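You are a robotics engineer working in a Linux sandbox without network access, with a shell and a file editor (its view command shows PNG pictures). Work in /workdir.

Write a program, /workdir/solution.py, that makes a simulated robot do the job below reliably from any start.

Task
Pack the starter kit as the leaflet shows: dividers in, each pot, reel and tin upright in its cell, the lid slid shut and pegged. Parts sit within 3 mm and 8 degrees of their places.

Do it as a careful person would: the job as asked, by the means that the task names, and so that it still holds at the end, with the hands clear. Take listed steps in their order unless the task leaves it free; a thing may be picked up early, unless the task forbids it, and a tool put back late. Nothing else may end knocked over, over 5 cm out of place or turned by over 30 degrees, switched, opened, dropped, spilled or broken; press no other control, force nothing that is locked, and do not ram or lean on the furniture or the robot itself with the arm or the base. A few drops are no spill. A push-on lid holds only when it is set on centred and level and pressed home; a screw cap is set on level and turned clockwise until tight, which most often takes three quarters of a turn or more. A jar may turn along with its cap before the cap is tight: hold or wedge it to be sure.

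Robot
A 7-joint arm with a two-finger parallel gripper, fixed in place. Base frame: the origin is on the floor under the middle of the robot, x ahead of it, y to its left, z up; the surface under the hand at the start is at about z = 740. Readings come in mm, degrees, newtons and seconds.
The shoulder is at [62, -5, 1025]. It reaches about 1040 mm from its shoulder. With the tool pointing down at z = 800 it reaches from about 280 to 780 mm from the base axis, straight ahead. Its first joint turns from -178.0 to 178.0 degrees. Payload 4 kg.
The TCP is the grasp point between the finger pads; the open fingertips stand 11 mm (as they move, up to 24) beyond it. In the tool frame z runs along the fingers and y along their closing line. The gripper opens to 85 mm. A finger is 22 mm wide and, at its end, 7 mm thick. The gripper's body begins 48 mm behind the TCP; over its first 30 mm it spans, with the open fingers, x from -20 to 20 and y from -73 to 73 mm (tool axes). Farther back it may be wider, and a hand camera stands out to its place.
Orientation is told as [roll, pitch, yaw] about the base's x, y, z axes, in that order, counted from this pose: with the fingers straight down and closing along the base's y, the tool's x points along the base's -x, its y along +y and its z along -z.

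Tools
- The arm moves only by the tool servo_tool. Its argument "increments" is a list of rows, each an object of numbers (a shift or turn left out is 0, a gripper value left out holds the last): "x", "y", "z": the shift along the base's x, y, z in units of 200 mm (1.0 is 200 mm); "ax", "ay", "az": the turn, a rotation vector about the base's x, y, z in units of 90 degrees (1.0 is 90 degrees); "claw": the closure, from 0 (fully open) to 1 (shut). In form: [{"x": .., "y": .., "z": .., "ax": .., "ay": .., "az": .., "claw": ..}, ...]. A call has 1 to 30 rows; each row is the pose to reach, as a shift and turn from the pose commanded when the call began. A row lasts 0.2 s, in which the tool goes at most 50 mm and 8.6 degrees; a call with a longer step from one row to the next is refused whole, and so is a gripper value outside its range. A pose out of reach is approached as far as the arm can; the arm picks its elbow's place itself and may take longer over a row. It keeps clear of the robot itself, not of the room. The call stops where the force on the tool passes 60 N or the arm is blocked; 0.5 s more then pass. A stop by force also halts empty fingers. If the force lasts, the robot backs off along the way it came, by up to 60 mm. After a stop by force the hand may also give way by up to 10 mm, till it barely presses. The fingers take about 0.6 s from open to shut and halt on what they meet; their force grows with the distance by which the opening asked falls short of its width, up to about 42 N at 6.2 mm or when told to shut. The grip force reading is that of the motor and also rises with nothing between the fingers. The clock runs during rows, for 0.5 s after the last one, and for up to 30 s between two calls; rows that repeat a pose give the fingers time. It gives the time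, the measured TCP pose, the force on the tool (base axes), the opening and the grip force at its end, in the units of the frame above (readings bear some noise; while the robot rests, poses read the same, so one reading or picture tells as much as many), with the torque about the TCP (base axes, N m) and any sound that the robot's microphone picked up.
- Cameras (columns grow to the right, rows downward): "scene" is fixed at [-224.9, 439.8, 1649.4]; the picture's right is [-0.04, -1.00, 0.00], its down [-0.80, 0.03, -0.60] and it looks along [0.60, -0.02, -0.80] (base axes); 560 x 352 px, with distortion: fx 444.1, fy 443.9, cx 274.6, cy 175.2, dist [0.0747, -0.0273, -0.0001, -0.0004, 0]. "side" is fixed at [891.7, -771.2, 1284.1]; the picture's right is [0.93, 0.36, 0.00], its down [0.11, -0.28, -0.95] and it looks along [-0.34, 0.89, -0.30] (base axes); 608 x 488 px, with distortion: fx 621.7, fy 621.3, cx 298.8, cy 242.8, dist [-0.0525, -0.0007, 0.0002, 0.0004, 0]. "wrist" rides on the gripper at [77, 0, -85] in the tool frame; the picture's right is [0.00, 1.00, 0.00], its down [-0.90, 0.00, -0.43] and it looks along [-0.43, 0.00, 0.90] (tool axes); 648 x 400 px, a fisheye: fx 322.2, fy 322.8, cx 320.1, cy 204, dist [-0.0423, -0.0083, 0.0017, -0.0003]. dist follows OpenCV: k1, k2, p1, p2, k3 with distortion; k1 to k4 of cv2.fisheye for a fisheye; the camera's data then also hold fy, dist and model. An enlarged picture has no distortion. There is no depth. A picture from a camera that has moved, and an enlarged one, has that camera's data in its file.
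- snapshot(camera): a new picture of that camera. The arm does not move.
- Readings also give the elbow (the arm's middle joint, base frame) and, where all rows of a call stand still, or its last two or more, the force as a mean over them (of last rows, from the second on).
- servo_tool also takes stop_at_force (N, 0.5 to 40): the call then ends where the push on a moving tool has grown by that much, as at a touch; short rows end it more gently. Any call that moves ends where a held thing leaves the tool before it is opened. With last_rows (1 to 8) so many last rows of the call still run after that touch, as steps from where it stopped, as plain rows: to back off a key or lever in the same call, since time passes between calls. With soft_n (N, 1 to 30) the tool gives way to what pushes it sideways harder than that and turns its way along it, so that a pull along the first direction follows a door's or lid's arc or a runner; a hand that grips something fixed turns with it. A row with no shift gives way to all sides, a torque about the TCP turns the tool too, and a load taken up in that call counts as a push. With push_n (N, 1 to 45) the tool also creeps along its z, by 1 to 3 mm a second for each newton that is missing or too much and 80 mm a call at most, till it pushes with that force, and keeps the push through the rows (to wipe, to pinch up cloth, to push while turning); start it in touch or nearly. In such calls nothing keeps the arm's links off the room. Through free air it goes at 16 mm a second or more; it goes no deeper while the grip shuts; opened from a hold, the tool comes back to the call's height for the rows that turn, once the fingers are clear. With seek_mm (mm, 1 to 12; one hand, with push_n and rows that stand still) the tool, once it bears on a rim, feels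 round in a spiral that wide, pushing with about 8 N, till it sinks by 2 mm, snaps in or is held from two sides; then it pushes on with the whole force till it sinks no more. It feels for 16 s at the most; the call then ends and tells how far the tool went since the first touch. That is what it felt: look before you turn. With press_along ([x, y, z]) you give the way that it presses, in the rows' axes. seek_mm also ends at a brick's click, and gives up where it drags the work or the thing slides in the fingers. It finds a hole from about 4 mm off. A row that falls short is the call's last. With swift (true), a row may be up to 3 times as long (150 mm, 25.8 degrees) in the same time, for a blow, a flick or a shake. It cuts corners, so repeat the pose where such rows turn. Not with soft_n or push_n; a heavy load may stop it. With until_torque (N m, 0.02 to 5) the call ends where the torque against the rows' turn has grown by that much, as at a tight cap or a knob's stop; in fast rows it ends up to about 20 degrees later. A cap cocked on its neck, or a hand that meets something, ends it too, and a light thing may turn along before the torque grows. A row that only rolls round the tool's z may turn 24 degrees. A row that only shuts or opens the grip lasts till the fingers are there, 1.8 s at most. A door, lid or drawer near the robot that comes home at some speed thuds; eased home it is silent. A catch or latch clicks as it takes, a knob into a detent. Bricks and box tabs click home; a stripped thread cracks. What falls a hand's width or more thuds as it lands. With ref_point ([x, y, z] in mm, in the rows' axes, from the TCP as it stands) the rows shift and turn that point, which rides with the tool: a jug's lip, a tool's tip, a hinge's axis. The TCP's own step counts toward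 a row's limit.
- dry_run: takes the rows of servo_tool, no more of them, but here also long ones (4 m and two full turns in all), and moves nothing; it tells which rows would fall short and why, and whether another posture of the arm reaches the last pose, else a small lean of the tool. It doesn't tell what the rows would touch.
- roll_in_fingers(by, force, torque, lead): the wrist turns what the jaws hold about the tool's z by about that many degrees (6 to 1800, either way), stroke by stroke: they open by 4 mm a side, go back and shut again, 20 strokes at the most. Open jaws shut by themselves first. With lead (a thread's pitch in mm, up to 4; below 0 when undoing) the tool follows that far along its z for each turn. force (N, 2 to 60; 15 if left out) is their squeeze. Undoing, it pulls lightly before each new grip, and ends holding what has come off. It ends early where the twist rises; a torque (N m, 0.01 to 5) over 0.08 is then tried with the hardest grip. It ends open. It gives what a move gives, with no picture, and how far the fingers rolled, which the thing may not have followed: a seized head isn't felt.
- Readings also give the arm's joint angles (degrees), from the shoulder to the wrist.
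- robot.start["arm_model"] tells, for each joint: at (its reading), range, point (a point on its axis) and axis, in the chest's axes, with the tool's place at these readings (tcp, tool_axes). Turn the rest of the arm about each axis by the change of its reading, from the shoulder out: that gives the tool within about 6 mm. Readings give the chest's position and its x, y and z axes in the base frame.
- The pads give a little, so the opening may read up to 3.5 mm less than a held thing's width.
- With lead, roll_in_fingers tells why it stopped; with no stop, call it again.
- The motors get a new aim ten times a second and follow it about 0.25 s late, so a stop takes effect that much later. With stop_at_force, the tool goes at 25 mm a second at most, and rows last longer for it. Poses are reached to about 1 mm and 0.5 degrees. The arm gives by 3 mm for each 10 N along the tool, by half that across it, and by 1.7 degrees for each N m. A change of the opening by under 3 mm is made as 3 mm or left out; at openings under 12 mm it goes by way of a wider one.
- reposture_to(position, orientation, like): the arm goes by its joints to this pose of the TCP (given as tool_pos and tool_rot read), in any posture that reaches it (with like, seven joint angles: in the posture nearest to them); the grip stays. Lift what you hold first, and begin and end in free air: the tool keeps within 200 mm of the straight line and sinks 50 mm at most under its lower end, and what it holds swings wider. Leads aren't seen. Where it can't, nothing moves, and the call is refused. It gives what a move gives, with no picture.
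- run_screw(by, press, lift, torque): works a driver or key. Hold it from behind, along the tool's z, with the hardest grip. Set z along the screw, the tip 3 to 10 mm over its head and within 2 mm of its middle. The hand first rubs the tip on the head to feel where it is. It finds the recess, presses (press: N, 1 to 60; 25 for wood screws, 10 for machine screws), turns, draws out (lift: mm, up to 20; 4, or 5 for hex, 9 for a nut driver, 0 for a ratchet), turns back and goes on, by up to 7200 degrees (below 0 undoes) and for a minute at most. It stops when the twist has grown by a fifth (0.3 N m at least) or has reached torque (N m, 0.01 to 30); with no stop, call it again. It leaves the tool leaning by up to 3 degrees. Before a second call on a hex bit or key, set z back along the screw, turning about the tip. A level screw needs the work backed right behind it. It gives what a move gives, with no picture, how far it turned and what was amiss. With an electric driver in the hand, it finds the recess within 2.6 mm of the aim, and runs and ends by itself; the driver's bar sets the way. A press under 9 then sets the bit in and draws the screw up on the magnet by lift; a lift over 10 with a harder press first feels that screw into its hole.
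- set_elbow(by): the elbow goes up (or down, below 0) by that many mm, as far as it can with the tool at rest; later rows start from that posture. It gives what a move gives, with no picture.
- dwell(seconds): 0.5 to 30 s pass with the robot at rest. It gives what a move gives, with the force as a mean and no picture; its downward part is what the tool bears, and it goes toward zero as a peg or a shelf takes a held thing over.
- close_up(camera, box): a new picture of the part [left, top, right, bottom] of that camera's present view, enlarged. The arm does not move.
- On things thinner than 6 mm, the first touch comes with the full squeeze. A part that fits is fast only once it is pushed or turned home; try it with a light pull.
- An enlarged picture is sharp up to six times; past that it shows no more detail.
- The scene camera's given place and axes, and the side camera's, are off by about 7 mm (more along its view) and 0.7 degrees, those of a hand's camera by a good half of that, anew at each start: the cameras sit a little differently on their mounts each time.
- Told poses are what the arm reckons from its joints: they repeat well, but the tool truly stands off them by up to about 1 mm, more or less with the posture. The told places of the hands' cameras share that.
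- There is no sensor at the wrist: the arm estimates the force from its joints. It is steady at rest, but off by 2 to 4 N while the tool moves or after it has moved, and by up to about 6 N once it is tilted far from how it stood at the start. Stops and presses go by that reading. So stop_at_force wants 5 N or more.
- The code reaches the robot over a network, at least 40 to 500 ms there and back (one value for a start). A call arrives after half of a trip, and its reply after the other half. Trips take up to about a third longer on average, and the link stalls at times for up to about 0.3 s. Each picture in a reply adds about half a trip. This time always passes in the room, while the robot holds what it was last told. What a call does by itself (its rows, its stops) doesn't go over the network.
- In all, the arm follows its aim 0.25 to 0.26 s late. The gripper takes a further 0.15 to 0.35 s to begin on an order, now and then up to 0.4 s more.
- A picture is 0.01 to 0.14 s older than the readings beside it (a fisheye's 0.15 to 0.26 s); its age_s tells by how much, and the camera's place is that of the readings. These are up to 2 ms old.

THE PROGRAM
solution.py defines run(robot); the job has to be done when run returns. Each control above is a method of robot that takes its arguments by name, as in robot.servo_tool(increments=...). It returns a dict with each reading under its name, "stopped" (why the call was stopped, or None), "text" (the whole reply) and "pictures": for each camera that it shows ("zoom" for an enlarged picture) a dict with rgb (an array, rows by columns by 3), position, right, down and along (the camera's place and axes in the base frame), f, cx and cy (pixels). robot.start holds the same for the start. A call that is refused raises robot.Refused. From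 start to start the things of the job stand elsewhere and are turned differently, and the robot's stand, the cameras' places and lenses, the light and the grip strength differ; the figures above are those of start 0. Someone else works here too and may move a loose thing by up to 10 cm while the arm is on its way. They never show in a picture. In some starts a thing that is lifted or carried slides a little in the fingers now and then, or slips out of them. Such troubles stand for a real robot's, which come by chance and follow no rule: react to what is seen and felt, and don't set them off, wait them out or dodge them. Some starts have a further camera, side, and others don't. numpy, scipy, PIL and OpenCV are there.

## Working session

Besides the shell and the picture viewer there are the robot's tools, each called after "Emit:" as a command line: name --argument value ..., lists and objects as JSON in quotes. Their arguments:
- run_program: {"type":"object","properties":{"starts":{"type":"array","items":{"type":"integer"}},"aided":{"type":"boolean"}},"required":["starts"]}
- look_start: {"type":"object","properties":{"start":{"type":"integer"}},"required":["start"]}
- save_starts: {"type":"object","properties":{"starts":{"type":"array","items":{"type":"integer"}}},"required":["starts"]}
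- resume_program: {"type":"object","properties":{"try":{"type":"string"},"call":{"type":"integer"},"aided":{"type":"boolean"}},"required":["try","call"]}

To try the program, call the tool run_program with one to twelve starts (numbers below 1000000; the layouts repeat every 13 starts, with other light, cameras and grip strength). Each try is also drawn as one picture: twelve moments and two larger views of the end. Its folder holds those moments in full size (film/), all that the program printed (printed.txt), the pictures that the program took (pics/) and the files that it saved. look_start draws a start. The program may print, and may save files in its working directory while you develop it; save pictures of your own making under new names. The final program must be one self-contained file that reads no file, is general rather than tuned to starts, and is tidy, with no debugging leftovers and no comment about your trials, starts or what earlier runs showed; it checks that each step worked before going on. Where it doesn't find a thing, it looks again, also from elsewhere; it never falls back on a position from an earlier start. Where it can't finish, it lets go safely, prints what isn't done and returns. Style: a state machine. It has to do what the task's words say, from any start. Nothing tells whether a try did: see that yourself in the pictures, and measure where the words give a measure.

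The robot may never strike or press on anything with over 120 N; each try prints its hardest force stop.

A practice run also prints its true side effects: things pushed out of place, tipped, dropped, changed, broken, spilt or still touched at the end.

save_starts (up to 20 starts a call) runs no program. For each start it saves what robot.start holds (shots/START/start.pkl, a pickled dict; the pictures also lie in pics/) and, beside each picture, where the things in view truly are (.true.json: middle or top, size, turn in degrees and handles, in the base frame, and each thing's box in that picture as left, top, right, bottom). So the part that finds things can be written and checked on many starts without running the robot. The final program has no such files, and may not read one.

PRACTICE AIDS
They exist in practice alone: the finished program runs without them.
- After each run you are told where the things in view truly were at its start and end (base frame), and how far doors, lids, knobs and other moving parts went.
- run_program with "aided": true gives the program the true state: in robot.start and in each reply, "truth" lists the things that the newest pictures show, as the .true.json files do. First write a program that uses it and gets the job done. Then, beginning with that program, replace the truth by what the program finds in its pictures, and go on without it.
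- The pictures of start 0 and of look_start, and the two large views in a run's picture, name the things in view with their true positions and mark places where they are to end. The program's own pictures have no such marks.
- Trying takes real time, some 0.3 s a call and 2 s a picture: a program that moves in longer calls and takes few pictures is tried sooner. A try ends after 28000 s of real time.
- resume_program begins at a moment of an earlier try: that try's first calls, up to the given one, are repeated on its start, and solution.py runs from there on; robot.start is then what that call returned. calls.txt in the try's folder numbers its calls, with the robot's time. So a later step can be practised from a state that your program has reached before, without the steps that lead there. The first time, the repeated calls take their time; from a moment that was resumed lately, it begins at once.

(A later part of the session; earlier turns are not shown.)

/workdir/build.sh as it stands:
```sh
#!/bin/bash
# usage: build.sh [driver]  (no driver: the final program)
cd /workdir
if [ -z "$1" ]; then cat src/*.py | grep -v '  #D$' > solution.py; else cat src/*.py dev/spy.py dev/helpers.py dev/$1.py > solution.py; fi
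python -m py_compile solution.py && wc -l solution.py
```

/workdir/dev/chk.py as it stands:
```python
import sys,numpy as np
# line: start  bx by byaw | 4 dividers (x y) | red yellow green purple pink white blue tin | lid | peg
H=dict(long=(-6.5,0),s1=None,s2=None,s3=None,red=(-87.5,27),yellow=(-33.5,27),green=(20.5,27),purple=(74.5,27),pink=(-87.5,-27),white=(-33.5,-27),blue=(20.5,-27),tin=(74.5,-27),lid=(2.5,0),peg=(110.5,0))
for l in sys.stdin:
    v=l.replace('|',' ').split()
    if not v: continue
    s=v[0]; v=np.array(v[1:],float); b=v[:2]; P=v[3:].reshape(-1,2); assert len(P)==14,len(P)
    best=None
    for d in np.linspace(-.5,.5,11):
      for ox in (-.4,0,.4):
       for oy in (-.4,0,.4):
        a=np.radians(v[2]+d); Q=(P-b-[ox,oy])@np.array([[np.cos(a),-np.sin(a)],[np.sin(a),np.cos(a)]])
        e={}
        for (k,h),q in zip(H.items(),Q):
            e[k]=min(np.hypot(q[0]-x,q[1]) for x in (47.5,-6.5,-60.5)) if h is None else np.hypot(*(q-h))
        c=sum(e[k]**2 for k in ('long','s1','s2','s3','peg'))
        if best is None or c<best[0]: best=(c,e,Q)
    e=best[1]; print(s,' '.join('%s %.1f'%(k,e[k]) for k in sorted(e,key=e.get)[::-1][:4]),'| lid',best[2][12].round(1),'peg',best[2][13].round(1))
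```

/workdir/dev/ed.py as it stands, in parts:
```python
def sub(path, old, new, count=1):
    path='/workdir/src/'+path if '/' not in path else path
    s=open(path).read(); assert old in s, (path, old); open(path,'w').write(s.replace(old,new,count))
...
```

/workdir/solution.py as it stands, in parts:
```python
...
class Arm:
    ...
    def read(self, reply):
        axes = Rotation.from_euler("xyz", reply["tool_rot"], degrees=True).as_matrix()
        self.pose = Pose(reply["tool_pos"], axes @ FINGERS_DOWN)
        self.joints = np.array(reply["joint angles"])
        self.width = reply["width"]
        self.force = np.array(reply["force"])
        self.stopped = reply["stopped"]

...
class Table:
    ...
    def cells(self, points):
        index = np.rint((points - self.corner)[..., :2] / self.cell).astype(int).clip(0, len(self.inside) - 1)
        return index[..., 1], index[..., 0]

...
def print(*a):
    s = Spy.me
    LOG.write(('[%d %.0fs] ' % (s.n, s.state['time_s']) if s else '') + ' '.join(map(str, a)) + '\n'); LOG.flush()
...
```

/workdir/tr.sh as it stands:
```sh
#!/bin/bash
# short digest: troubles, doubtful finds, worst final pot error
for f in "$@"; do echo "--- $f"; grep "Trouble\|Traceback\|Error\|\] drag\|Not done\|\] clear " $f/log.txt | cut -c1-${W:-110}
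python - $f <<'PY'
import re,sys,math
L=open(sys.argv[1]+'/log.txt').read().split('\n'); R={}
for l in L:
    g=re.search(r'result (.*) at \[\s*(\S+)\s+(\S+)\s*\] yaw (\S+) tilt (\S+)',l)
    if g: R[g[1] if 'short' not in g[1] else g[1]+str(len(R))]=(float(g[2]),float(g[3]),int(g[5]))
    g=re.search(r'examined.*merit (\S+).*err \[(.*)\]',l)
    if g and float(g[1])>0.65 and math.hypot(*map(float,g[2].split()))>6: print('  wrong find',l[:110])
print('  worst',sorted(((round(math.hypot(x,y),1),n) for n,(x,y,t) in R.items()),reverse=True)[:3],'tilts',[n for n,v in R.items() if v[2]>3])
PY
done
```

Emit:
run_program --starts '[111114,222227,333346,444461,555583]' --aided true

```text
start 111114: the program ran to its end; ended at 822 s after 351 calls; force stops 0; side effects: none; picture: runs/060_start111114/film.png
truly, at the start (base frame, mm): kit box middle [437.0, 300.0, 771.0], turned 135.0 degrees; long divider middle [586.0, 110.0, 759.0], turned -73.0 degrees; short divider middle [482.0, 79.0, 759.0], turned -73.0 degrees; short divider middle [517.0, 89.0, 759.0], turned -73.0 degrees; short divider middle [551.0, 100.0, 759.0], turned -73.0 degrees; red bead pot middle [142.0, 395.0, 760.0], turned -45.0 degrees; yellow bead pot middle [598.0, 385.0, 760.0], turned 55.0 degrees; green bead pot middle [97.0, 622.0, 760.0], turned 61.0 degrees; purple bead pot middle [264.0, 490.0, 760.0], turned -39.0 degrees; pink bead pot middle [223.0, 401.0, 760.0], turned 128.0 degrees; white thread reel middle [290.0, 554.0, 760.0], turned -20.0 degrees; blue thread reel middle [455.0, 520.0, 760.0], turned 49.0 degrees; clasp tin middle [257.0, 325.0, 759.0], turned 48.0 degrees; sliding lid middle [784.0, 154.0, 752.0], turned 125.0 degrees; locking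 peg middle [646.0, 325.0, 756.0], turned -54.0 degrees; peg block middle [410.0, 184.0, 751.0], turned -45.0 degrees
truly, at the end (base frame, mm): kit box middle [438.0, 301.0, 771.0], turned 135.0 degrees; long divider middle [442.0, 296.0, 762.0], turned -45.0 degrees; short divider middle [404.0, 335.0, 762.0], turned 45.0 degrees; short divider middle [442.0, 296.0, 762.0], turned -135.0 degrees; short divider middle [481.0, 258.0, 762.0], turned -135.0 degrees; red bead pot middle [481.0, 221.0, 768.0], turned -14.0 degrees; yellow bead pot middle [443.0, 259.0, 768.0], turned 63.0 degrees; green bead pot middle [405.0, 297.0, 768.0], turned 31.0 degrees; purple bead pot middle [367.0, 336.0, 768.0], turned -115.0 degrees; pink bead pot middle [520.0, 259.0, 768.0], turned -155.0 degrees; white thread reel middle [480.0, 296.0, 768.0], turned -68.0 degrees; blue thread reel middle [442.0, 335.0, 768.0], turned 14.0 degrees; clasp tin middle [404.0, 373.0, 767.0], turned -162.0 degrees; sliding lid middle [437.0, 303.0, 804.0], turned 135.0 degrees; locking peg middle [360.0, 380.0, 796.0], turned 154.0 degrees; peg block middle [410.0, 184.0, 751.0], turned -45.0 degrees
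packed 14 troubles 1
peak MB 633

start 222227: the program ran to its end; ended at 631 s after 313 calls; force stops 0; side effects: none; picture: runs/060_start222227/film.png
truly, at the start (base frame, mm): kit box middle [463.0, 376.0, 771.0], turned -44.0 degrees; long divider middle [655.0, 149.0, 759.0], turned -27.0 degrees; short divider middle [606.0, 52.0, 759.0], turned -27.0 degrees; short divider middle [623.0, 84.0, 759.0], turned -27.0 degrees; short divider middle [639.0, 116.0, 759.0], turned -27.0 degrees; red bead pot middle [354.0, 317.0, 760.0], turned 62.0 degrees; yellow bead pot middle [93.0, 534.0, 760.0], turned -5.0 degrees; green bead pot middle [162.0, 573.0, 760.0], turned 152.0 degrees; purple bead pot middle [527.0, 487.0, 760.0], turned -47.0 degrees; pink bead pot middle [227.0, 445.0, 760.0], turned 23.0 degrees; white thread reel middle [248.0, 537.0, 760.0], turned 37.0 degrees; blue thread reel middle [397.0, 638.0, 760.0], turned -27.0 degrees; clasp tin middle [490.0, 556.0, 759.0], turned -12.0 degrees; sliding lid middle [799.0, 229.0, 752.0], turned -44.0 degrees; locking peg middle [583.0, 482.0, 756.0], turned -159.0 degrees; peg block middle [445.0, 219.0, 751.0], turned -45.0 degrees
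truly, at the end (base frame, mm): kit box middle [465.0, 377.0, 771.0], turned -44.0 degrees; long divider middle [460.0, 381.0, 762.0], turned -44.0 degrees; short divider middle [499.0, 343.0, 762.0], turned 46.0 degrees; short divider middle [461.0, 381.0, 762.0], turned 46.0 degrees; short divider middle [422.0, 419.0, 762.0], turned 46.0 degrees; red bead pot middle [422.0, 456.0, 768.0], turned -43.0 degrees; yellow bead pot middle [460.0, 420.0, 768.0], turned -43.0 degrees; green bead pot middle [499.0, 382.0, 768.0], turned 85.0 degrees; purple bead pot middle [537.0, 344.0, 768.0], turned -105.0 degrees; pink bead pot middle [385.0, 419.0, 768.0], turned -23.0 degrees; white thread reel middle [423.0, 381.0, 768.0], turned -4.0 degrees; blue thread reel middle [462.0, 344.0, 768.0], turned -70.0 degrees; clasp tin middle [500.0, 305.0, 767.0], turned 154.0 degrees; sliding lid middle [466.0, 375.0, 804.0], turned -44.0 degrees; locking peg middle [543.0, 300.0, 796.0], turned -89.0 degrees; peg block middle [445.0, 219.0, 751.0], turned -45.0 degrees
packed 14 troubles 1
peak MB 589

start 333346: the program ran to its end; ended at 715 s after 331 calls; force stops 0; side effects: none; picture: runs/060_start333346/film.png
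truly, at the start (base frame, mm): kit box middle [493.0, 476.0, 771.0], turned 50.0 degrees; long divider middle [594.0, 287.0, 759.0], turned -54.0 degrees; short divider middle [507.0, 223.0, 759.0], turned -54.0 degrees; short divider middle [536.0, 244.0, 759.0], turned -54.0 degrees; short divider middle [565.0, 265.0, 759.0], turned -54.0 degrees; red bead pot middle [437.0, 582.0, 760.0], turned -34.0 degrees; yellow bead pot middle [194.0, 477.0, 760.0], turned -61.0 degrees; green bead pot middle [260.0, 786.0, 760.0], turned -126.0 degrees; purple bead pot middle [348.0, 519.0, 760.0], turned 90.0 degrees; pink bead pot middle [209.0, 629.0, 760.0], turned -156.0 degrees; white thread reel middle [279.0, 449.0, 760.0], turned 38.0 degrees; blue thread reel middle [311.0, 610.0, 760.0], turned -22.0 degrees; clasp tin middle [254.0, 692.0, 759.0], turned -173.0 degrees; sliding lid middle [745.0, 323.0, 752.0], turned -46.0 degrees; locking peg middle [308.0, 411.0, 756.0], turned -111.0 degrees
truly, at the end (base frame, mm): kit box middle [440.0, 490.0, 771.0], turned -29.0 degrees; long divider middle [434.0, 492.0, 762.0], turned -29.0 degrees; short divider middle [482.0, 466.0, 762.0], turned 60.0 degrees; short divider middle [435.0, 493.0, 762.0], turned 61.0 degrees; short divider middle [388.0, 519.0, 762.0], turned 61.0 degrees; red bead pot middle [377.0, 556.0, 768.0], turned -155.0 degrees; yellow bead pot middle [425.0, 530.0, 768.0], turned -84.0 degrees; green bead pot middle [472.0, 503.0, 768.0], turned -116.0 degrees; purple bead pot middle [518.0, 477.0, 768.0], turned 30.0 degrees; pink bead pot middle [352.0, 509.0, 768.0], turned 159.0 degrees; white thread reel middle [398.0, 482.0, 768.0], turned 13.0 degrees; blue thread reel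 middle [446.0, 456.0, 768.0], turned -120.0 degrees; clasp tin middle [492.0, 431.0, 767.0], turned 7.0 degrees; sliding lid middle [442.0, 488.0, 804.0], turned -29.0 degrees; locking peg middle [537.0, 436.0, 796.0], turned -148.0 degrees; peg block middle [410.0, 325.0, 751.0], turned -45.0 degrees
packed 14 troubles 0
peak MB 447

start 444461: the program ran to its end; ended at 646 s after 314 calls; force stops 0; side effects: none; picture: runs/060_start444461/film.png
truly, at the start (base frame, mm): kit box middle [503.0, 519.0, 771.0], turned -51.0 degrees; long divider middle [617.0, 284.0, 759.0], turned -54.0 degrees; short divider middle [530.0, 220.0, 759.0], turned -54.0 degrees; short divider middle [559.0, 242.0, 759.0], turned -54.0 degrees; short divider middle [588.0, 263.0, 759.0], turned -54.0 degrees; red bead pot middle [277.0, 612.0, 760.0], turned 44.0 degrees; yellow bead pot middle [449.0, 400.0, 760.0], turned 140.0 degrees; green bead pot middle [163.0, 616.0, 760.0], turned -176.0 degrees; purple bead pot middle [247.0, 850.0, 760.0], turned -100.0 degrees; pink bead pot middle [312.0, 659.0, 760.0], turned 148.0 degrees; white thread reel middle [246.0, 745.0, 760.0], turned -119.0 degrees; blue thread reel middle [400.0, 714.0, 760.0], turned 97.0 degrees; clasp tin middle [318.0, 395.0, 759.0], turned 166.0 degrees; sliding lid middle [720.0, 351.0, 752.0], turned 138.0 degrees; locking peg middle [269.0, 514.0, 756.0], turned -16.0 degrees; peg block middle [375.0, 361.0, 751.0], turned -45.0 degrees
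truly, at the end (base frame, mm): kit box middle [435.0, 526.0, 771.0], turned -31.0 degrees; long divider middle [429.0, 529.0, 762.0], turned -31.0 degrees; short divider middle [475.0, 501.0, 762.0], turned 59.0 degrees; short divider middle [429.0, 529.0, 762.0], turned 59.0 degrees; short divider middle [383.0, 557.0, 762.0], turned -121.0 degrees; red bead pot middle [374.0, 594.0, 768.0], turned 26.0 degrees; yellow bead pot middle [420.0, 566.0, 768.0], turned 132.0 degrees; green bead pot middle [466.0, 538.0, 768.0], turned 93.0 degrees; purple bead pot middle [513.0, 510.0, 768.0], turned -159.0 degrees; pink bead pot middle [346.0, 548.0, 768.0], turned -138.0 degrees; white thread reel middle [392.0, 521.0, 768.0], turned -155.0 degrees; blue thread reel middle [438.0, 493.0, 768.0], turned 62.0 degrees; clasp tin middle [484.0, 465.0, 767.0], turned -14.0 degrees; sliding lid middle [437.0, 525.0, 804.0], turned -31.0 degrees; locking peg middle [529.0, 469.0, 796.0], turned 104.0 degrees; peg block middle [375.0, 361.0, 751.0], turned -45.0 degrees
packed 14 troubles 0
peak MB 471

start 555583: the program ran to its end; ended at 658 s after 319 calls; force stops 0; side effects: none; picture: runs/060_start555583/film.png
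truly, at the start (base frame, mm): kit box middle [504.0, 472.0, 771.0], turned -52.0 degrees; long divider middle [711.0, 220.0, 759.0], turned -48.0 degrees; short divider middle [630.0, 148.0, 759.0], turned -48.0 degrees; short divider middle [657.0, 172.0, 759.0], turned -48.0 degrees; short divider middle [684.0, 196.0, 759.0], turned -48.0 degrees; red bead pot middle [446.0, 715.0, 760.0], turned 54.0 degrees; yellow bead pot middle [299.0, 469.0, 760.0], turned -113.0 degrees; green bead pot middle [512.0, 682.0, 760.0], turned 170.0 degrees; purple bead pot middle [369.0, 406.0, 760.0], turned 104.0 degrees; pink bead pot middle [206.0, 655.0, 760.0], turned -150.0 degrees; white thread reel middle [253.0, 577.0, 760.0], turned 140.0 degrees; blue thread reel middle [311.0, 758.0, 760.0], turned -70.0 degrees; clasp tin middle [314.0, 607.0, 759.0], turned 30.0 degrees; sliding lid middle [799.0, 337.0, 752.0], turned 137.0 degrees; locking peg middle [568.0, 328.0, 756.0], turned -136.0 degrees; peg block middle [481.0, 325.0, 751.0], turned -45.0 degrees
truly, at the end (base frame, mm): kit box middle [502.0, 472.0, 771.0], turned -51.0 degrees; long divider middle [498.0, 477.0, 762.0], turned -51.0 degrees; short divider middle [532.0, 436.0, 762.0], turned 39.0 degrees; short divider middle [498.0, 477.0, 762.0], turned 39.0 degrees; short divider middle [464.0, 519.0, 762.0], turned -141.0 degrees; red bead pot middle [467.0, 558.0, 768.0], turned 77.0 degrees; yellow bead pot middle [502.0, 515.0, 768.0], turned -101.0 degrees; green bead pot middle [535.0, 473.0, 768.0], turned 115.0 degrees; purple bead pot middle [570.0, 432.0, 768.0], turned -123.0 degrees; pink bead pot middle [424.0, 523.0, 768.0], turned 6.0 degrees; white thread reel middle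 [460.0, 481.0, 768.0], turned 111.0 degrees; blue thread reel middle [494.0, 439.0, 768.0], turned -131.0 degrees; clasp tin middle [528.0, 397.0, 767.0], turned -5.0 degrees; sliding lid middle [503.0, 471.0, 804.0], turned -51.0 degrees; locking peg middle [572.0, 387.0, 796.0], turned -116.0 degrees; peg block middle [481.0, 325.0, 751.0], turned -45.0 degrees
packed 14 troubles 1
peak MB 524
```

```bash
cd /workdir; ./tr.sh runs/060_* | cut -c1-200
```

```text
--- runs/060_start111114
[97 221s] Trouble: the short divider slipped out of the fingers.
  worst [(1.9, 'purple pot'), (1.0, 'white reel'), (1.0, 'pink pot')] tilts []
--- runs/060_start222227
[130 253s] Trouble: the fingers did not close on the green pot.
  worst [(1.6, 'red pot'), (1.4, 'pink pot'), (1.4, 'blue reel')] tilts []
--- runs/060_start333346
  worst [(1.6, 'pink pot'), (1.3, 'blue reel'), (1.1, 'yellow pot')] tilts []
--- runs/060_start444461
[137 285s] drag [-2.3  0.7  0. ] [514.9 510.2 788. ]
  worst [(1.1, 'lid'), (1.1, 'clasp tin'), (1.0, 'white reel')] tilts []
--- runs/060_start555583
[207 411s] Trouble: the pink pot slipped out of the fingers.
  worst [(1.7, 'pink pot'), (1.3, 'red pot'), (1.1, 'lid')] tilts []
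```

```bash
cd /workdir; ./build.sh; awk 'length>120' solution.py | wc -l; grep -c "#D\|Spy\|checkpoint\|traceback" solution.py; md5sum solution.py; cp solution.py /tmp/final_061.py; python - <<'E'
import ast,builtins,re
src=open('/workdir/solution.py').read(); t=ast.parse(src)
defs=[n.name for n in ast.walk(t) if isinstance(n,(ast.FunctionDef,ast.ClassDef))]
print('unused:',[d for d in defs if len(re.findall(r'\b'+d+r'\b',src))<2 and not d.startswith('__')])
names={n.id for n in ast.walk(t) if isinstance(n,ast.Name) and isinstance(n.ctx,ast.Load)}
bound={n.id for n in ast.walk(t) if isinstance(n,ast.Name) and isinstance(n.ctx,ast.Store)}|set(defs)|{a.arg for n in ast.walk(t) if isinstance(n,ast.arguments) for a in n.args+n.kwonlyargs+([n.vararg] if n.vararg else [])+([n.kwarg] if n.kwarg else [])}|{(a.asname or a.name) for n in ast.walk(t) if isinstance(n,(ast.Import,ast.ImportFrom)) for a in n.names}|{n.name for n in ast.walk(t) if isinstance(n,ast.ExceptHandler)}|set(dir(builtins))
print('undefined:',names-bound)
for f in ast.walk(t):
    if isinstance(f,ast.FunctionDef):
        st={n.id for n in ast.walk(f) if isinstance(n,ast.Name) and isinstance(n.ctx,ast.Store)}
        ld={n.id for n in ast.walk(f) if isinstance(n,ast.Name) and isinstance(n.ctx,ast.Load)}
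        if st-ld-{'_'}: print('unused local',f.name,st-ld-{'_'})
E
```

```text
2531 solution.py
0
0
bbfd5d0378ba767dfe22e6d7af230d07  solution.py
unused: []
undefined: set()
unused local hide {'clear'}
unused local lift {'cost'}
unused local place_pot {'cost'}
```

```bash
cd /workdir; grep -n "def hide" -A8 src/*.py; grep -n "cost, (hover, grasp), grip = options\[0\]\|cost, (pose,) = cells\[0\]" -A1 src/i_job.py | cut -c1-140; grep -n "def measure_box\|def measure(" -A1 src/i_job.py
```

```text
src/d_view.py:24:    def hides(self, eye, points, slack=0.3):
src/d_view.py-25-        """For each point: does the cuboid lie between it and the eye?"""
src/d_view.py-26-        into = self.pose.inv()
src/d_view.py-27-        eye, rays = into(eye), into(points) - into(eye)
src/d_view.py-28-        rays = np.where(np.abs(rays) < 1e-9, 1e-9, rays)
src/d_view.py-29-        a, b = (self.low + slack - eye) / rays, (self.high - slack - eye) / rays
src/d_view.py-30-        enter, leave = np.minimum(a, b).max(-1), np.maximum(a, b).min(-1)
src/d_view.py-31-        return (enter < leave) & (enter < 1) & (leave > 0)
src/d_view.py-32-
--
src/d_view.py:78:    def hides(self, eye, points):
src/d_view.py-79-        """For each point: does the cylinder lie between it and the eye, as far as the nearest 100 mm show?"""
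src/d_view.py-80-        way = points + np.multiply.outer(np.arange(4, 100, 6.0), unit(eye - points))
src/d_view.py-81-        return (self.distance(way) < -0.5).any(0)
src/d_view.py-82-
src/d_view.py-83-    def skin(self):
src/d_view.py-84-        radius, height = self.radius, self.height
src/d_view.py-85-        rows = [[*self.pose(radius * out + share * height * Z), *out * np.pi * radius * height / 24]
src/d_view.py-86-                for out in RIM_POINTS for share in (0.12, 0.37, 0.63, 0.88)]
--
src/g_find.py:37:    def hide(self, bodies):
src/g_find.py-38-        """From now on leaves out the pixels that show these bodies."""
src/g_find.py-39-        for view, clear in zip(self.views, self.clear):
src/g_find.py-40-            clear *= 1 - view.cover(bodies, 3)
src/g_find.py-41-
src/g_find.py-42-    def layers(self, colour, height):
src/g_find.py-43-        """Per view: the colour's mask on the plane at this height over the table, and where it is seen."""
src/g_find.py-44-        for view, clear in zip(self.views, self.clear):
src/g_find.py-45-            pixels = view.project(self.grid + height * Z).clip(-1e4, 1e4).astype(np.float32)
299:        cost, (hover, grasp), grip = options[0]
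300-        print('lift %.1f' % cost, 'lean %.0f' % angle_between(grasp.R[:, 2], -Z), grip.width, grip.opening, grip.pose.p, grip.pose.R[:, 
--
535:        cost, (pose,) = cells[0]
536-        print('cell', round(cost, 1))  #D
150:    def measure_box(self, view, play=flat(10, 3), least=0.5):
151-        held = [] if self.hand.held is None else self.hand.held.shape.solids
--
160:    def measure(self, part, view, play, shapes=None, solids=(), least=0.38):
161-        """Finds the part in the view, near where it was last seen. Returns the share of its edges that show."""
```

```bash
cd /workdir; python - <<'E'
exec(open('dev/ed.py').read())
sub('i_job.py',"        cost, (hover, grasp), grip = options[0]\n        print('lift %.1f' % cost,","        _, (hover, grasp), grip = options[0]\n        print('lift %.1f' % _,")
sub('i_job.py',"        cost, (pose,) = cells[0]\n        print('cell', round(cost, 1))","        _, (pose,) = cells[0]\n        print('cell', round(_, 1))")
E
./build.sh; md5sum solution.py; cp solution.py /tmp/final_061.py; cp -r src /tmp/src_061
```

```text
2531 solution.py
e4c94803571a3eb9a3d2c5db9b9e39cf  solution.py
```

Emit:
run_program --starts '[7800,7801,7802,7803,7804]'

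```text
start 7800: the program ran to its end; ended at 750 s after 355 calls; force stops 0; side effects: none; picture: runs/061_start7800/film.png
truly, at the start (base frame, mm): kit box middle [493.0, 476.0, 771.0], turned 50.0 degrees; long divider middle [594.0, 287.0, 759.0], turned -54.0 degrees; short divider middle [507.0, 223.0, 759.0], turned -54.0 degrees; short divider middle [536.0, 244.0, 759.0], turned -54.0 degrees; short divider middle [565.0, 265.0, 759.0], turned -54.0 degrees; red bead pot middle [437.0, 582.0, 760.0], turned -34.0 degrees; yellow bead pot middle [194.0, 477.0, 760.0], turned -61.0 degrees; green bead pot middle [260.0, 786.0, 760.0], turned -126.0 degrees; purple bead pot middle [348.0, 519.0, 760.0], turned 90.0 degrees; pink bead pot middle [209.0, 629.0, 760.0], turned -156.0 degrees; white thread reel middle [279.0, 449.0, 760.0], turned 38.0 degrees; blue thread reel middle [311.0, 610.0, 760.0], turned -22.0 degrees; clasp tin middle [254.0, 692.0, 759.0], turned -173.0 degrees; sliding lid middle [745.0, 323.0, 752.0], turned -46.0 degrees; locking peg middle [308.0, 411.0, 756.0], turned -111.0 degrees; peg block middle [410.0, 325.0, 751.0], turned -45.0 degrees
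truly, at the end (base frame, mm): kit box middle [441.0, 487.0, 771.0], turned -29.0 degrees; long divider middle [436.0, 490.0, 762.0], turned -29.0 degrees; short divider middle [436.0, 490.0, 762.0], turned 61.0 degrees; short divider middle [389.0, 516.0, 762.0], turned 61.0 degrees; short divider middle [483.0, 464.0, 762.0], turned 61.0 degrees; red bead pot middle [378.0, 553.0, 768.0], turned -155.0 degrees; yellow bead pot middle [425.0, 527.0, 768.0], turned -83.0 degrees; green bead pot middle [473.0, 500.0, 768.0], turned -117.0 degrees; purple bead pot middle [520.0, 475.0, 768.0], turned 44.0 degrees; pink bead pot middle [353.0, 506.0, 768.0], turned 160.0 degrees; white thread reel middle [399.0, 480.0, 768.0], turned 12.0 degrees; blue thread reel middle [447.0, 455.0, 768.0], turned -40.0 degrees; clasp tin middle [493.0, 429.0, 767.0], turned -10.0 degrees; sliding lid middle [443.0, 486.0, 804.0], turned -29.0 degrees; locking peg middle [537.0, 433.0, 796.0], turned -148.0 degrees; peg block middle [410.0, 325.0, 751.0], turned -45.0 degrees
Trouble: the fingers did not close on the blue reel.
The kit is packed, shut and pegged.

start 7801: the program ran to its end; ended at 627 s after 310 calls; force stops 0; side effects: none; picture: runs/061_start7801/film.png
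truly, at the start (base frame, mm): kit box middle [596.0, 362.0, 771.0], turned -14.0 degrees; long divider middle [744.0, 141.0, 759.0], turned -51.0 degrees; short divider middle [660.0, 73.0, 759.0], turned -51.0 degrees; short divider middle [688.0, 96.0, 759.0], turned -51.0 degrees; short divider middle [716.0, 118.0, 759.0], turned -51.0 degrees; red bead pot middle [263.0, 672.0, 760.0], turned 154.0 degrees; yellow bead pot middle [368.0, 322.0, 760.0], turned -42.0 degrees; green bead pot middle [469.0, 486.0, 760.0], turned 157.0 degrees; purple bead pot middle [396.0, 589.0, 760.0], turned -107.0 degrees; pink bead pot middle [273.0, 470.0, 760.0], turned -94.0 degrees; white thread reel middle [361.0, 764.0, 760.0], turned 138.0 degrees; blue thread reel middle [325.0, 514.0, 760.0], turned 68.0 degrees; clasp tin middle [409.0, 456.0, 759.0], turned -117.0 degrees; sliding lid middle [917.0, 192.0, 752.0], turned 165.0 degrees; locking peg middle [776.0, 10.0, 756.0], turned 116.0 degrees; peg block middle [516.0, 219.0, 751.0], turned -45.0 degrees
truly, at the end (base frame, mm): kit box middle [595.0, 364.0, 771.0], turned -54.0 degrees; long divider middle [592.0, 369.0, 762.0], turned -54.0 degrees; short divider middle [623.0, 326.0, 762.0], turned 36.0 degrees; short divider middle [592.0, 369.0, 762.0], turned 36.0 degrees; short divider middle [560.0, 413.0, 762.0], turned -144.0 degrees; red bead pot middle [566.0, 451.0, 768.0], turned -170.0 degrees; yellow bead pot middle [598.0, 407.0, 768.0], turned -61.0 degrees; green bead pot middle [630.0, 364.0, 768.0], turned 152.0 degrees; purple bead pot middle [661.0, 320.0, 768.0], turned -178.0 degrees; pink bead pot middle [524.0, 418.0, 768.0], turned 165.0 degrees; white thread reel middle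 [555.0, 375.0, 768.0], turned 106.0 degrees; blue thread reel middle [585.0, 332.0, 768.0], turned -40.0 degrees; clasp tin middle [617.0, 289.0, 767.0], turned -126.0 degrees; sliding lid middle [596.0, 362.0, 804.0], turned -54.0 degrees; locking peg middle [660.0, 274.0, 796.0], turned 154.0 degrees; peg block middle [516.0, 219.0, 751.0], turned -45.0 degrees
The kit is packed, shut and pegged.

start 7802: the program ran to its end; ended at 675 s after 310 calls; force stops 0; side effects: none; picture: runs/061_start7802/film.png
truly, at the start (base frame, mm): kit box middle [504.0, 472.0, 771.0], turned -52.0 degrees; long divider middle [711.0, 220.0, 759.0], turned -48.0 degrees; short divider middle [630.0, 148.0, 759.0], turned -48.0 degrees; short divider middle [657.0, 172.0, 759.0], turned -48.0 degrees; short divider middle [684.0, 196.0, 759.0], turned -48.0 degrees; red bead pot middle [446.0, 715.0, 760.0], turned 54.0 degrees; yellow bead pot middle [299.0, 469.0, 760.0], turned -113.0 degrees; green bead pot middle [512.0, 682.0, 760.0], turned 170.0 degrees; purple bead pot middle [369.0, 406.0, 760.0], turned 104.0 degrees; pink bead pot middle [206.0, 655.0, 760.0], turned -150.0 degrees; white thread reel middle [253.0, 577.0, 760.0], turned 140.0 degrees; blue thread reel middle [311.0, 758.0, 760.0], turned -70.0 degrees; clasp tin middle [314.0, 607.0, 759.0], turned 30.0 degrees; sliding lid middle [799.0, 337.0, 752.0], turned 137.0 degrees; locking peg middle [568.0, 328.0, 756.0], turned -136.0 degrees
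truly, at the end (base frame, mm): kit box middle [502.0, 472.0, 771.0], turned -51.0 degrees; long divider middle [498.0, 477.0, 762.0], turned -51.0 degrees; short divider middle [531.0, 435.0, 762.0], turned 39.0 degrees; short divider middle [498.0, 477.0, 762.0], turned 39.0 degrees; short divider middle [464.0, 519.0, 762.0], turned -141.0 degrees; red bead pot middle [467.0, 558.0, 768.0], turned 94.0 degrees; yellow bead pot middle [502.0, 515.0, 768.0], turned -162.0 degrees; green bead pot middle [536.0, 473.0, 768.0], turned 125.0 degrees; purple bead pot middle [569.0, 430.0, 768.0], turned -125.0 degrees; pink bead pot middle [426.0, 524.0, 768.0], turned 160.0 degrees; white thread reel middle [460.0, 481.0, 768.0], turned 111.0 degrees; blue thread reel middle [495.0, 440.0, 768.0], turned -130.0 degrees; clasp tin middle [527.0, 397.0, 767.0], turned -5.0 degrees; sliding lid middle [503.0, 470.0, 804.0], turned -51.0 degrees; locking peg middle [571.0, 385.0, 796.0], turned -117.0 degrees; peg block middle [481.0, 325.0, 751.0], turned -45.0 degrees
Trouble: the fingers did not close on the yellow pot.
The kit is packed, shut and pegged.

start 7803: the program ran to its end; ended at 697 s after 321 calls; force stops 0; side effects: none; picture: runs/061_start7803/film.png
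truly, at the start (base frame, mm): kit box middle [437.0, 300.0, 771.0], turned 135.0 degrees; long divider middle [586.0, 110.0, 759.0], turned -73.0 degrees; short divider middle [482.0, 79.0, 759.0], turned -73.0 degrees; short divider middle [517.0, 89.0, 759.0], turned -73.0 degrees; short divider middle [551.0, 100.0, 759.0], turned -73.0 degrees; red bead pot middle [142.0, 395.0, 760.0], turned -45.0 degrees; yellow bead pot middle [598.0, 385.0, 760.0], turned 55.0 degrees; green bead pot middle [97.0, 622.0, 760.0], turned 61.0 degrees; purple bead pot middle [264.0, 490.0, 760.0], turned -39.0 degrees; pink bead pot middle [223.0, 401.0, 760.0], turned 128.0 degrees; white thread reel middle [290.0, 554.0, 760.0], turned -20.0 degrees; blue thread reel middle [455.0, 520.0, 760.0], turned 49.0 degrees; clasp tin middle [257.0, 325.0, 759.0], turned 48.0 degrees; sliding lid middle [784.0, 154.0, 752.0], turned 125.0 degrees; locking peg middle [646.0, 325.0, 756.0], turned -54.0 degrees; divider rack middle [534.0, 95.0, 746.0], turned -73.0 degrees
truly, at the end (base frame, mm): kit box middle [438.0, 301.0, 771.0], turned 135.0 degrees; long divider middle [442.0, 296.0, 762.0], turned -45.0 degrees; short divider middle [404.0, 334.0, 762.0], turned 45.0 degrees; short divider middle [442.0, 296.0, 762.0], turned -136.0 degrees; short divider middle [480.0, 258.0, 762.0], turned -135.0 degrees; red bead pot middle [480.0, 221.0, 768.0], turned -14.0 degrees; yellow bead pot middle [442.0, 259.0, 768.0], turned 62.0 degrees; green bead pot middle [405.0, 297.0, 768.0], turned 35.0 degrees; purple bead pot middle [367.0, 335.0, 768.0], turned -116.0 degrees; pink bead pot middle [519.0, 258.0, 768.0], turned -155.0 degrees; white thread reel middle [480.0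, 296.0, 768.0], turned -68.0 degrees; blue thread reel middle [442.0, 334.0, 768.0], turned 14.0 degrees; clasp tin middle [404.0, 373.0, 767.0], turned -162.0 degrees; sliding lid middle [436.0, 303.0, 804.0], turned 135.0 degrees; locking peg middle [360.0, 379.0, 796.0], turned 164.0 degrees; peg block middle [410.0, 184.0, 751.0], turned -45.0 degrees
Trouble: the fingers did not close on the lid.
The kit is packed, shut and pegged.

start 7804: the program ran to its end; ended at 644 s after 320 calls; force stops 0; side effects: none; picture: runs/061_start7804/film.png
truly, at the start (base frame, mm): kit box middle [503.0, 519.0, 771.0], turned -51.0 degrees; long divider middle [617.0, 284.0, 759.0], turned -54.0 degrees; short divider middle [530.0, 220.0, 759.0], turned -54.0 degrees; short divider middle [559.0, 242.0, 759.0], turned -54.0 degrees; short divider middle [588.0, 263.0, 759.0], turned -54.0 degrees; red bead pot middle [277.0, 612.0, 760.0], turned 44.0 degrees; yellow bead pot middle [449.0, 400.0, 760.0], turned 140.0 degrees; green bead pot middle [163.0, 616.0, 760.0], turned -176.0 degrees; purple bead pot middle [247.0, 850.0, 760.0], turned -100.0 degrees; pink bead pot middle [312.0, 659.0, 760.0], turned 148.0 degrees; white thread reel middle [246.0, 745.0, 760.0], turned -119.0 degrees; blue thread reel middle [400.0, 714.0, 760.0], turned 97.0 degrees; clasp tin middle [318.0, 395.0, 759.0], turned 166.0 degrees; sliding lid middle [720.0, 351.0, 752.0], turned 138.0 degrees; locking peg middle [269.0, 514.0, 756.0], turned -16.0 degrees; peg block middle [375.0, 361.0, 751.0], turned -45.0 degrees
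truly, at the end (base frame, mm): kit box middle [433.0, 527.0, 771.0], turned -32.0 degrees; long divider middle [428.0, 530.0, 762.0], turned -32.0 degrees; short divider middle [473.0, 502.0, 762.0], turned 58.0 degrees; short divider middle [427.0, 530.0, 762.0], turned 59.0 degrees; short divider middle [382.0, 558.0, 762.0], turned -122.0 degrees; red bead pot middle [373.0, 595.0, 768.0], turned -78.0 degrees; yellow bead pot middle [419.0, 567.0, 768.0], turned 144.0 degrees; green bead pot middle [465.0, 539.0, 768.0], turned -157.0 degrees; purple bead pot middle [511.0, 509.0, 768.0], turned -159.0 degrees; pink bead pot middle [344.0, 551.0, 768.0], turned -49.0 degrees; white thread reel middle [391.0, 521.0, 768.0], turned -154.0 degrees; blue thread reel middle [437.0, 494.0, 768.0], turned 62.0 degrees; clasp tin middle [482.0, 465.0, 767.0], turned -14.0 degrees; sliding lid middle [435.0, 526.0, 804.0], turned -32.0 degrees; locking peg middle [527.0, 469.0, 796.0], turned 119.0 degrees; peg block middle [375.0, 361.0, 751.0], turned -45.0 degrees
Trouble: the fingers did not close on the pink pot.
The kit is packed, shut and pegged.
```

```bash
cd /workdir; python dev/chk.py <<'E'
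7800 441 487 -29 | 436 490 436 490 389 516 483 464 | 378 553 425 527 473 500 520 475 353 506 399 480 447 455 493 429 | 443 486 | 537 433
7801 595 364 -54 | 592 369 623 326 592 369 560 413 | 566 451 598 407 630 364 661 320 524 418 555 375 585 332 617 289 | 596 362 | 660 274
7802 502 472 -51 | 498 477 531 435 498 477 464 519 | 467 558 502 515 536 473 569 430 426 524 460 481 495 440 527 397 | 503 470 | 571 385
7803 438 301 135 | 442 296 404 334 442 296 480 258 | 480 221 442 259 405 297 367 335 519 258 480 296 442 334 404 373 | 436 303 | 360 379
7804 433 527 -32 | 428 530 473 502 427 530 382 558 | 373 595 419 567 465 539 511 509 344 551 391 521 437 494 482 465 | 435 526 | 527 469
E
for d in runs/059_start81237 runs/060_start222227; do n=$(grep -n "did not close" $d/log.txt | head -1 | cut -d: -f1); sed -n "$((n-4)),$((n+26))p" $d/log.txt | grep "measure\|take\|Trouble\|met" | cut -c1-150; done
```

```text
7800 tin 2.0 blue 1.8 pink 1.2 purple 1.0 | lid [ 1.9 -0.1] peg [109.8  -0.3]
7801 pink 2.1 tin 1.3 white 1.2 green 1.1 | lid [ 2.  -0.7] peg [ 1.108e+02 -1.000e-01]
7802 red 1.8 blue 1.6 purple 0.7 s1 0.6 | lid [ 2.2 -0.5] peg [111.   -0.2]
7803 red 1.5 green 1.3 yellow 1.2 purple 1.2 | lid [ 2.8 -0.6] peg [110.3  -0.2]
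7804 purple 1.7 pink 1.7 blue 1.3 lid 0.7 | lid [2.  0.5] peg [110.2   0. ]
[210 444s] measure blue reel 0.40 [-2.5  9.7  0. ] err [ 13.9 -33.1   0. ] 26.0
[213 448s] take blue reel 0.0 [-0.1  0.1 -0.2]
[214 450s] Trouble: the fingers did not close on the blue reel.
[233 490s] measure blue reel 0.95 [-0.7 -0.9  0. ] err [-1.1  0.1  0. ] 28.0
[236 495s] take blue reel 37.2 [ 0.3 -0.3 -0.8]
[126 247s] measure green pot 0.76 [ 1.2 -1.2  0. ] err [-0.1 -0.7  0. ] 28.0
[129 252s] take green pot 0.0 [-0.4  0.2  0.1]
[130 253s] Trouble: the fingers did not close on the green pot.
[148 298s] measure green pot 0.85 [ 1.  -1.1  0. ] err [-0.1 -0.2  0. ] 40.0
[151 303s] take green pot 37.1 [0.2 0.2 0.1]
```

Emit:
run_program --starts '[7805,7806,7807,7808]'

```text
start 7805: the program ran to its end; ended at 630 s after 291 calls; force stops 0; side effects: none; picture: runs/062_start7805/film.png
truly, at the start (base frame, mm): kit box middle [463.0, 376.0, 771.0], turned -44.0 degrees; long divider middle [655.0, 149.0, 759.0], turned -27.0 degrees; short divider middle [606.0, 52.0, 759.0], turned -27.0 degrees; short divider middle [623.0, 84.0, 759.0], turned -27.0 degrees; short divider middle [639.0, 116.0, 759.0], turned -27.0 degrees; red bead pot middle [354.0, 317.0, 760.0], turned 62.0 degrees; yellow bead pot middle [93.0, 534.0, 760.0], turned -5.0 degrees; green bead pot middle [162.0, 573.0, 760.0], turned 152.0 degrees; purple bead pot middle [527.0, 487.0, 760.0], turned -47.0 degrees; pink bead pot middle [227.0, 445.0, 760.0], turned 23.0 degrees; white thread reel middle [248.0, 537.0, 760.0], turned 37.0 degrees; blue thread reel middle [397.0, 638.0, 760.0], turned -27.0 degrees; clasp tin middle [490.0, 556.0, 759.0], turned -12.0 degrees; sliding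 lid middle [799.0, 229.0, 752.0], turned -44.0 degrees; locking peg middle [583.0, 482.0, 756.0], turned -159.0 degrees; peg block middle [445.0, 219.0, 751.0], turned -45.0 degrees
truly, at the end (base frame, mm): kit box middle [463.0, 377.0, 771.0], turned -44.0 degrees; long divider middle [458.0, 381.0, 762.0], turned -44.0 degrees; short divider middle [497.0, 343.0, 762.0], turned 46.0 degrees; short divider middle [458.0, 381.0, 762.0], turned 46.0 degrees; short divider middle [420.0, 418.0, 762.0], turned 46.0 degrees; red bead pot middle [420.0, 457.0, 768.0], turned -44.0 degrees; yellow bead pot middle [459.0, 419.0, 768.0], turned -43.0 degrees; green bead pot middle [496.0, 381.0, 768.0], turned 127.0 degrees; purple bead pot middle [536.0, 343.0, 768.0], turned -106.0 degrees; pink bead pot middle [383.0, 418.0, 768.0], turned -65.0 degrees; white thread reel middle [421.0, 381.0, 768.0], turned 5.0 degrees; blue thread reel middle [459.0, 343.0, 768.0], turned -157.0 degrees; clasp tin middle [497.0, 305.0, 767.0], turned 153.0 degrees; sliding lid middle [465.0, 374.0, 804.0], turned -45.0 degrees; locking peg middle [542.0, 299.0, 796.0], turned -105.0 degrees; peg block middle [445.0, 219.0, 751.0], turned -45.0 degrees
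The kit is packed, shut and pegged.

start 7806: the program ran to its end; ended at 618 s after 290 calls; force stops 0; side effects: none; picture: runs/062_start7806/film.png
truly, at the start (base frame, mm): kit box middle [462.0, 365.0, 771.0], turned 129.0 degrees; long divider middle [653.0, 177.0, 759.0], turned -42.0 degrees; short divider middle [580.0, 97.0, 759.0], turned -42.0 degrees; short divider middle [604.0, 123.0, 759.0], turned -42.0 degrees; short divider middle [628.0, 150.0, 759.0], turned -42.0 degrees; red bead pot middle [283.0, 652.0, 760.0], turned -124.0 degrees; yellow bead pot middle [345.0, 606.0, 760.0], turned 116.0 degrees; green bead pot middle [240.0, 421.0, 760.0], turned 21.0 degrees; purple bead pot middle [247.0, 548.0, 760.0], turned 87.0 degrees; pink bead pot middle [596.0, 389.0, 760.0], turned 63.0 degrees; white thread reel middle [166.0, 659.0, 760.0], turned 31.0 degrees; blue thread reel middle [307.0, 326.0, 760.0], turned 159.0 degrees; clasp tin middle [195.0, 489.0, 759.0], turned 86.0 degrees; sliding lid middle [770.0, 227.0, 752.0], turned -50.0 degrees; locking peg middle [397.0, 528.0, 756.0], turned 80.0 degrees
truly, at the end (base frame, mm): kit box middle [463.0, 366.0, 771.0], turned 129.0 degrees; long divider middle [467.0, 361.0, 762.0], turned -51.0 degrees; short divider middle [433.0, 402.0, 762.0], turned 40.0 degrees; short divider middle [467.0, 361.0, 762.0], turned 39.0 degrees; short divider middle [501.0, 319.0, 762.0], turned -141.0 degrees; red bead pot middle [498.0, 283.0, 768.0], turned -85.0 degrees; yellow bead pot middle [464.0, 324.0, 768.0], turned 99.0 degrees; green bead pot middle [429.0, 365.0, 768.0], turned 22.0 degrees; purple bead pot middle [397.0, 407.0, 768.0], turned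 21.0 degrees; pink bead pot middle [539.0, 316.0, 768.0], turned 179.0 degrees; white thread reel middle [505.0, 358.0, 768.0], turned -10.0 degrees; blue thread reel middle [471.0, 399.0, 768.0], turned 133.0 degrees; clasp tin middle [437.0, 440.0, 767.0], turned 52.0 degrees; sliding lid middle [462.0, 368.0, 804.0], turned 129.0 degrees; locking peg middle [393.0, 452.0, 796.0], turned 43.0 degrees; peg block middle [410.0, 255.0, 751.0], turned -45.0 degrees
The kit is packed, shut and pegged.

start 7807: the program ran to its end; ended at 606 s after 289 calls; force stops 0; side effects: none; picture: runs/062_start7807/film.png
truly, at the start (base frame, mm): kit box middle [416.0, 370.0, 771.0], turned -45.0 degrees; long divider middle [632.0, 110.0, 759.0], turned -47.0 degrees; short divider middle [553.0, 37.0, 759.0], turned -47.0 degrees; short divider middle [579.0, 61.0, 759.0], turned -47.0 degrees; short divider middle [605.0, 86.0, 759.0], turned -47.0 degrees; red bead pot middle [284.0, 310.0, 760.0], turned 7.0 degrees; yellow bead pot middle [117.0, 648.0, 760.0], turned 10.0 degrees; green bead pot middle [160.0, 592.0, 760.0], turned -143.0 degrees; purple bead pot middle [266.0, 747.0, 760.0], turned -42.0 degrees; pink bead pot middle [327.0, 527.0, 760.0], turned -132.0 degrees; white thread reel middle [256.0, 493.0, 760.0], turned -98.0 degrees; blue thread reel middle [437.0, 518.0, 760.0], turned -11.0 degrees; clasp tin middle [207.0, 383.0, 759.0], turned -115.0 degrees; sliding lid middle [854.0, 237.0, 752.0], turned 98.0 degrees; locking peg middle [502.0, 175.0, 756.0], turned 75.0 degrees; peg block middle [375.0, 219.0, 751.0], turned -45.0 degrees
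truly, at the end (base frame, mm): kit box middle [418.0, 373.0, 771.0], turned -46.0 degrees; long divider middle [413.0, 377.0, 762.0], turned -46.0 degrees; short divider middle [451.0, 339.0, 762.0], turned 44.0 degrees; short divider middle [413.0, 377.0, 762.0], turned 45.0 degrees; short divider middle [375.0, 416.0, 762.0], turned -135.0 degrees; red bead pot middle [377.0, 454.0, 768.0], turned -130.0 degrees; yellow bead pot middle [415.0, 416.0, 768.0], turned -29.0 degrees; green bead pot middle [452.0, 378.0, 768.0], turned -153.0 degrees; purple bead pot middle [489.0, 339.0, 768.0], turned -118.0 degrees; pink bead pot middle [339.0, 417.0, 768.0], turned 136.0 degrees; white thread reel middle [375.0, 378.0, 768.0], turned -119.0 degrees; blue thread reel middle [413.0, 339.0, 768.0], turned -47.0 degrees; clasp tin middle [450.0, 301.0, 767.0], turned 34.0 degrees; sliding lid middle [419.0, 371.0, 804.0], turned -46.0 degrees; locking peg middle [495.0, 293.0, 796.0], turned 35.0 degrees; peg block middle [375.0, 219.0, 751.0], turned -45.0 degrees
The kit is packed, shut and pegged.

start 7808: the program ran to its end; ended at 640 s after 306 calls; force stops 0; side effects: none; picture: runs/062_start7808/film.png
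truly, at the start (base frame, mm): kit box middle [423.0, 307.0, 771.0], turned 45.0 degrees; long divider middle [704.0, 77.0, 759.0], turned -30.0 degrees; short divider middle [650.0, -16.0, 759.0], turned -30.0 degrees; short divider middle [668.0, 15.0, 759.0], turned -30.0 degrees; short divider middle [686.0, 46.0, 759.0], turned -30.0 degrees; red bead pot middle [464.0, 587.0, 760.0], turned -116.0 degrees; yellow bead pot middle [392.0, 566.0, 760.0], turned -140.0 degrees; green bead pot middle [477.0, 683.0, 760.0], turned -41.0 degrees; purple bead pot middle [567.0, 508.0, 760.0], turned -1.0 degrees; pink bead pot middle [595.0, 282.0, 760.0], turned 22.0 degrees; white thread reel middle [258.0, 521.0, 760.0], turned -145.0 degrees; blue thread reel middle [414.0, 473.0, 760.0], turned -39.0 degrees; clasp tin middle [503.0, 486.0, 759.0], turned -46.0 degrees; sliding lid middle [872.0, 141.0, 752.0], turned -48.0 degrees; locking peg middle [521.0, 112.0, 756.0], turned -114.0 degrees; peg block middle [481.0, 184.0, 751.0], turned -45.0 degrees
truly, at the end (base frame, mm): kit box middle [442.0, 362.0, 771.0], turned -14.0 degrees; long divider middle [436.0, 363.0, 762.0], turned -14.0 degrees; short divider middle [488.0, 350.0, 762.0], turned 76.0 degrees; short divider middle [436.0, 363.0, 762.0], turned 76.0 degrees; short divider middle [384.0, 375.0, 762.0], turned 77.0 degrees; red bead pot middle [364.0, 408.0, 768.0], turned -102.0 degrees; yellow bead pot middle [417.0, 395.0, 768.0], turned -9.0 degrees; green bead pot middle [469.0, 384.0, 768.0], turned 2.0 degrees; purple bead pot middle [521.0, 371.0, 768.0], turned -47.0 degrees; pink bead pot middle [351.0, 356.0, 768.0], turned -21.0 degrees; white thread reel middle [404.0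, 344.0, 768.0], turned -178.0 degrees; blue thread reel middle [456.0, 331.0, 768.0], turned -42.0 degrees; clasp tin middle [509.0, 318.0, 767.0], turned 135.0 degrees; sliding lid middle [445.0, 361.0, 804.0], turned -14.0 degrees; locking peg middle [550.0, 336.0, 796.0], turned -159.0 degrees; peg block middle [481.0, 184.0, 751.0], turned -45.0 degrees
The kit is packed, shut and pegged.
```

```bash
cd /workdir; python dev/chk.py <<'E'
7805 463 377 -44 | 458 381 497 343 458 381 420 418 | 420 457 459 419 496 381 536 343 383 418 421 381 459 343 497 305 | 465 374 | 542 299
7806 463 366 129 | 467 361 433 402 467 361 501 319 | 498 283 464 324 429 365 397 407 539 316 505 358 471 399 437 440 | 462 368 | 393 452
7807 418 373 -46 | 413 377 451 339 413 377 375 416 | 377 454 415 416 452 378 489 339 339 417 375 378 413 339 450 301 | 419 371 | 495 293
7808 442 362 -14 | 436 363 488 350 436 363 384 375 | 364 408 417 395 469 384 521 371 351 356 404 344 456 331 509 318 | 445 361 | 550 336
E
```

```text
7805 pink 1.5 purple 1.2 yellow 1.1 s3 1.0 | lid [ 3.2 -0.5] peg [110.7  -0.2]
7806 purple 2.0 red 2.0 yellow 1.3 white 0.9 | lid [ 2.2 -0.5] peg [ 1.109e+02 -1.000e-01]
7807 pink 1.9 yellow 1.6 green 1.4 red 1.2 | lid [ 2.1 -0.1] peg [111.   -0.2]
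7808 yellow 1.1 green 1.0 white 1.0 s3 0.8 | lid [2.7 0. ] peg [110.6   0.2]
```

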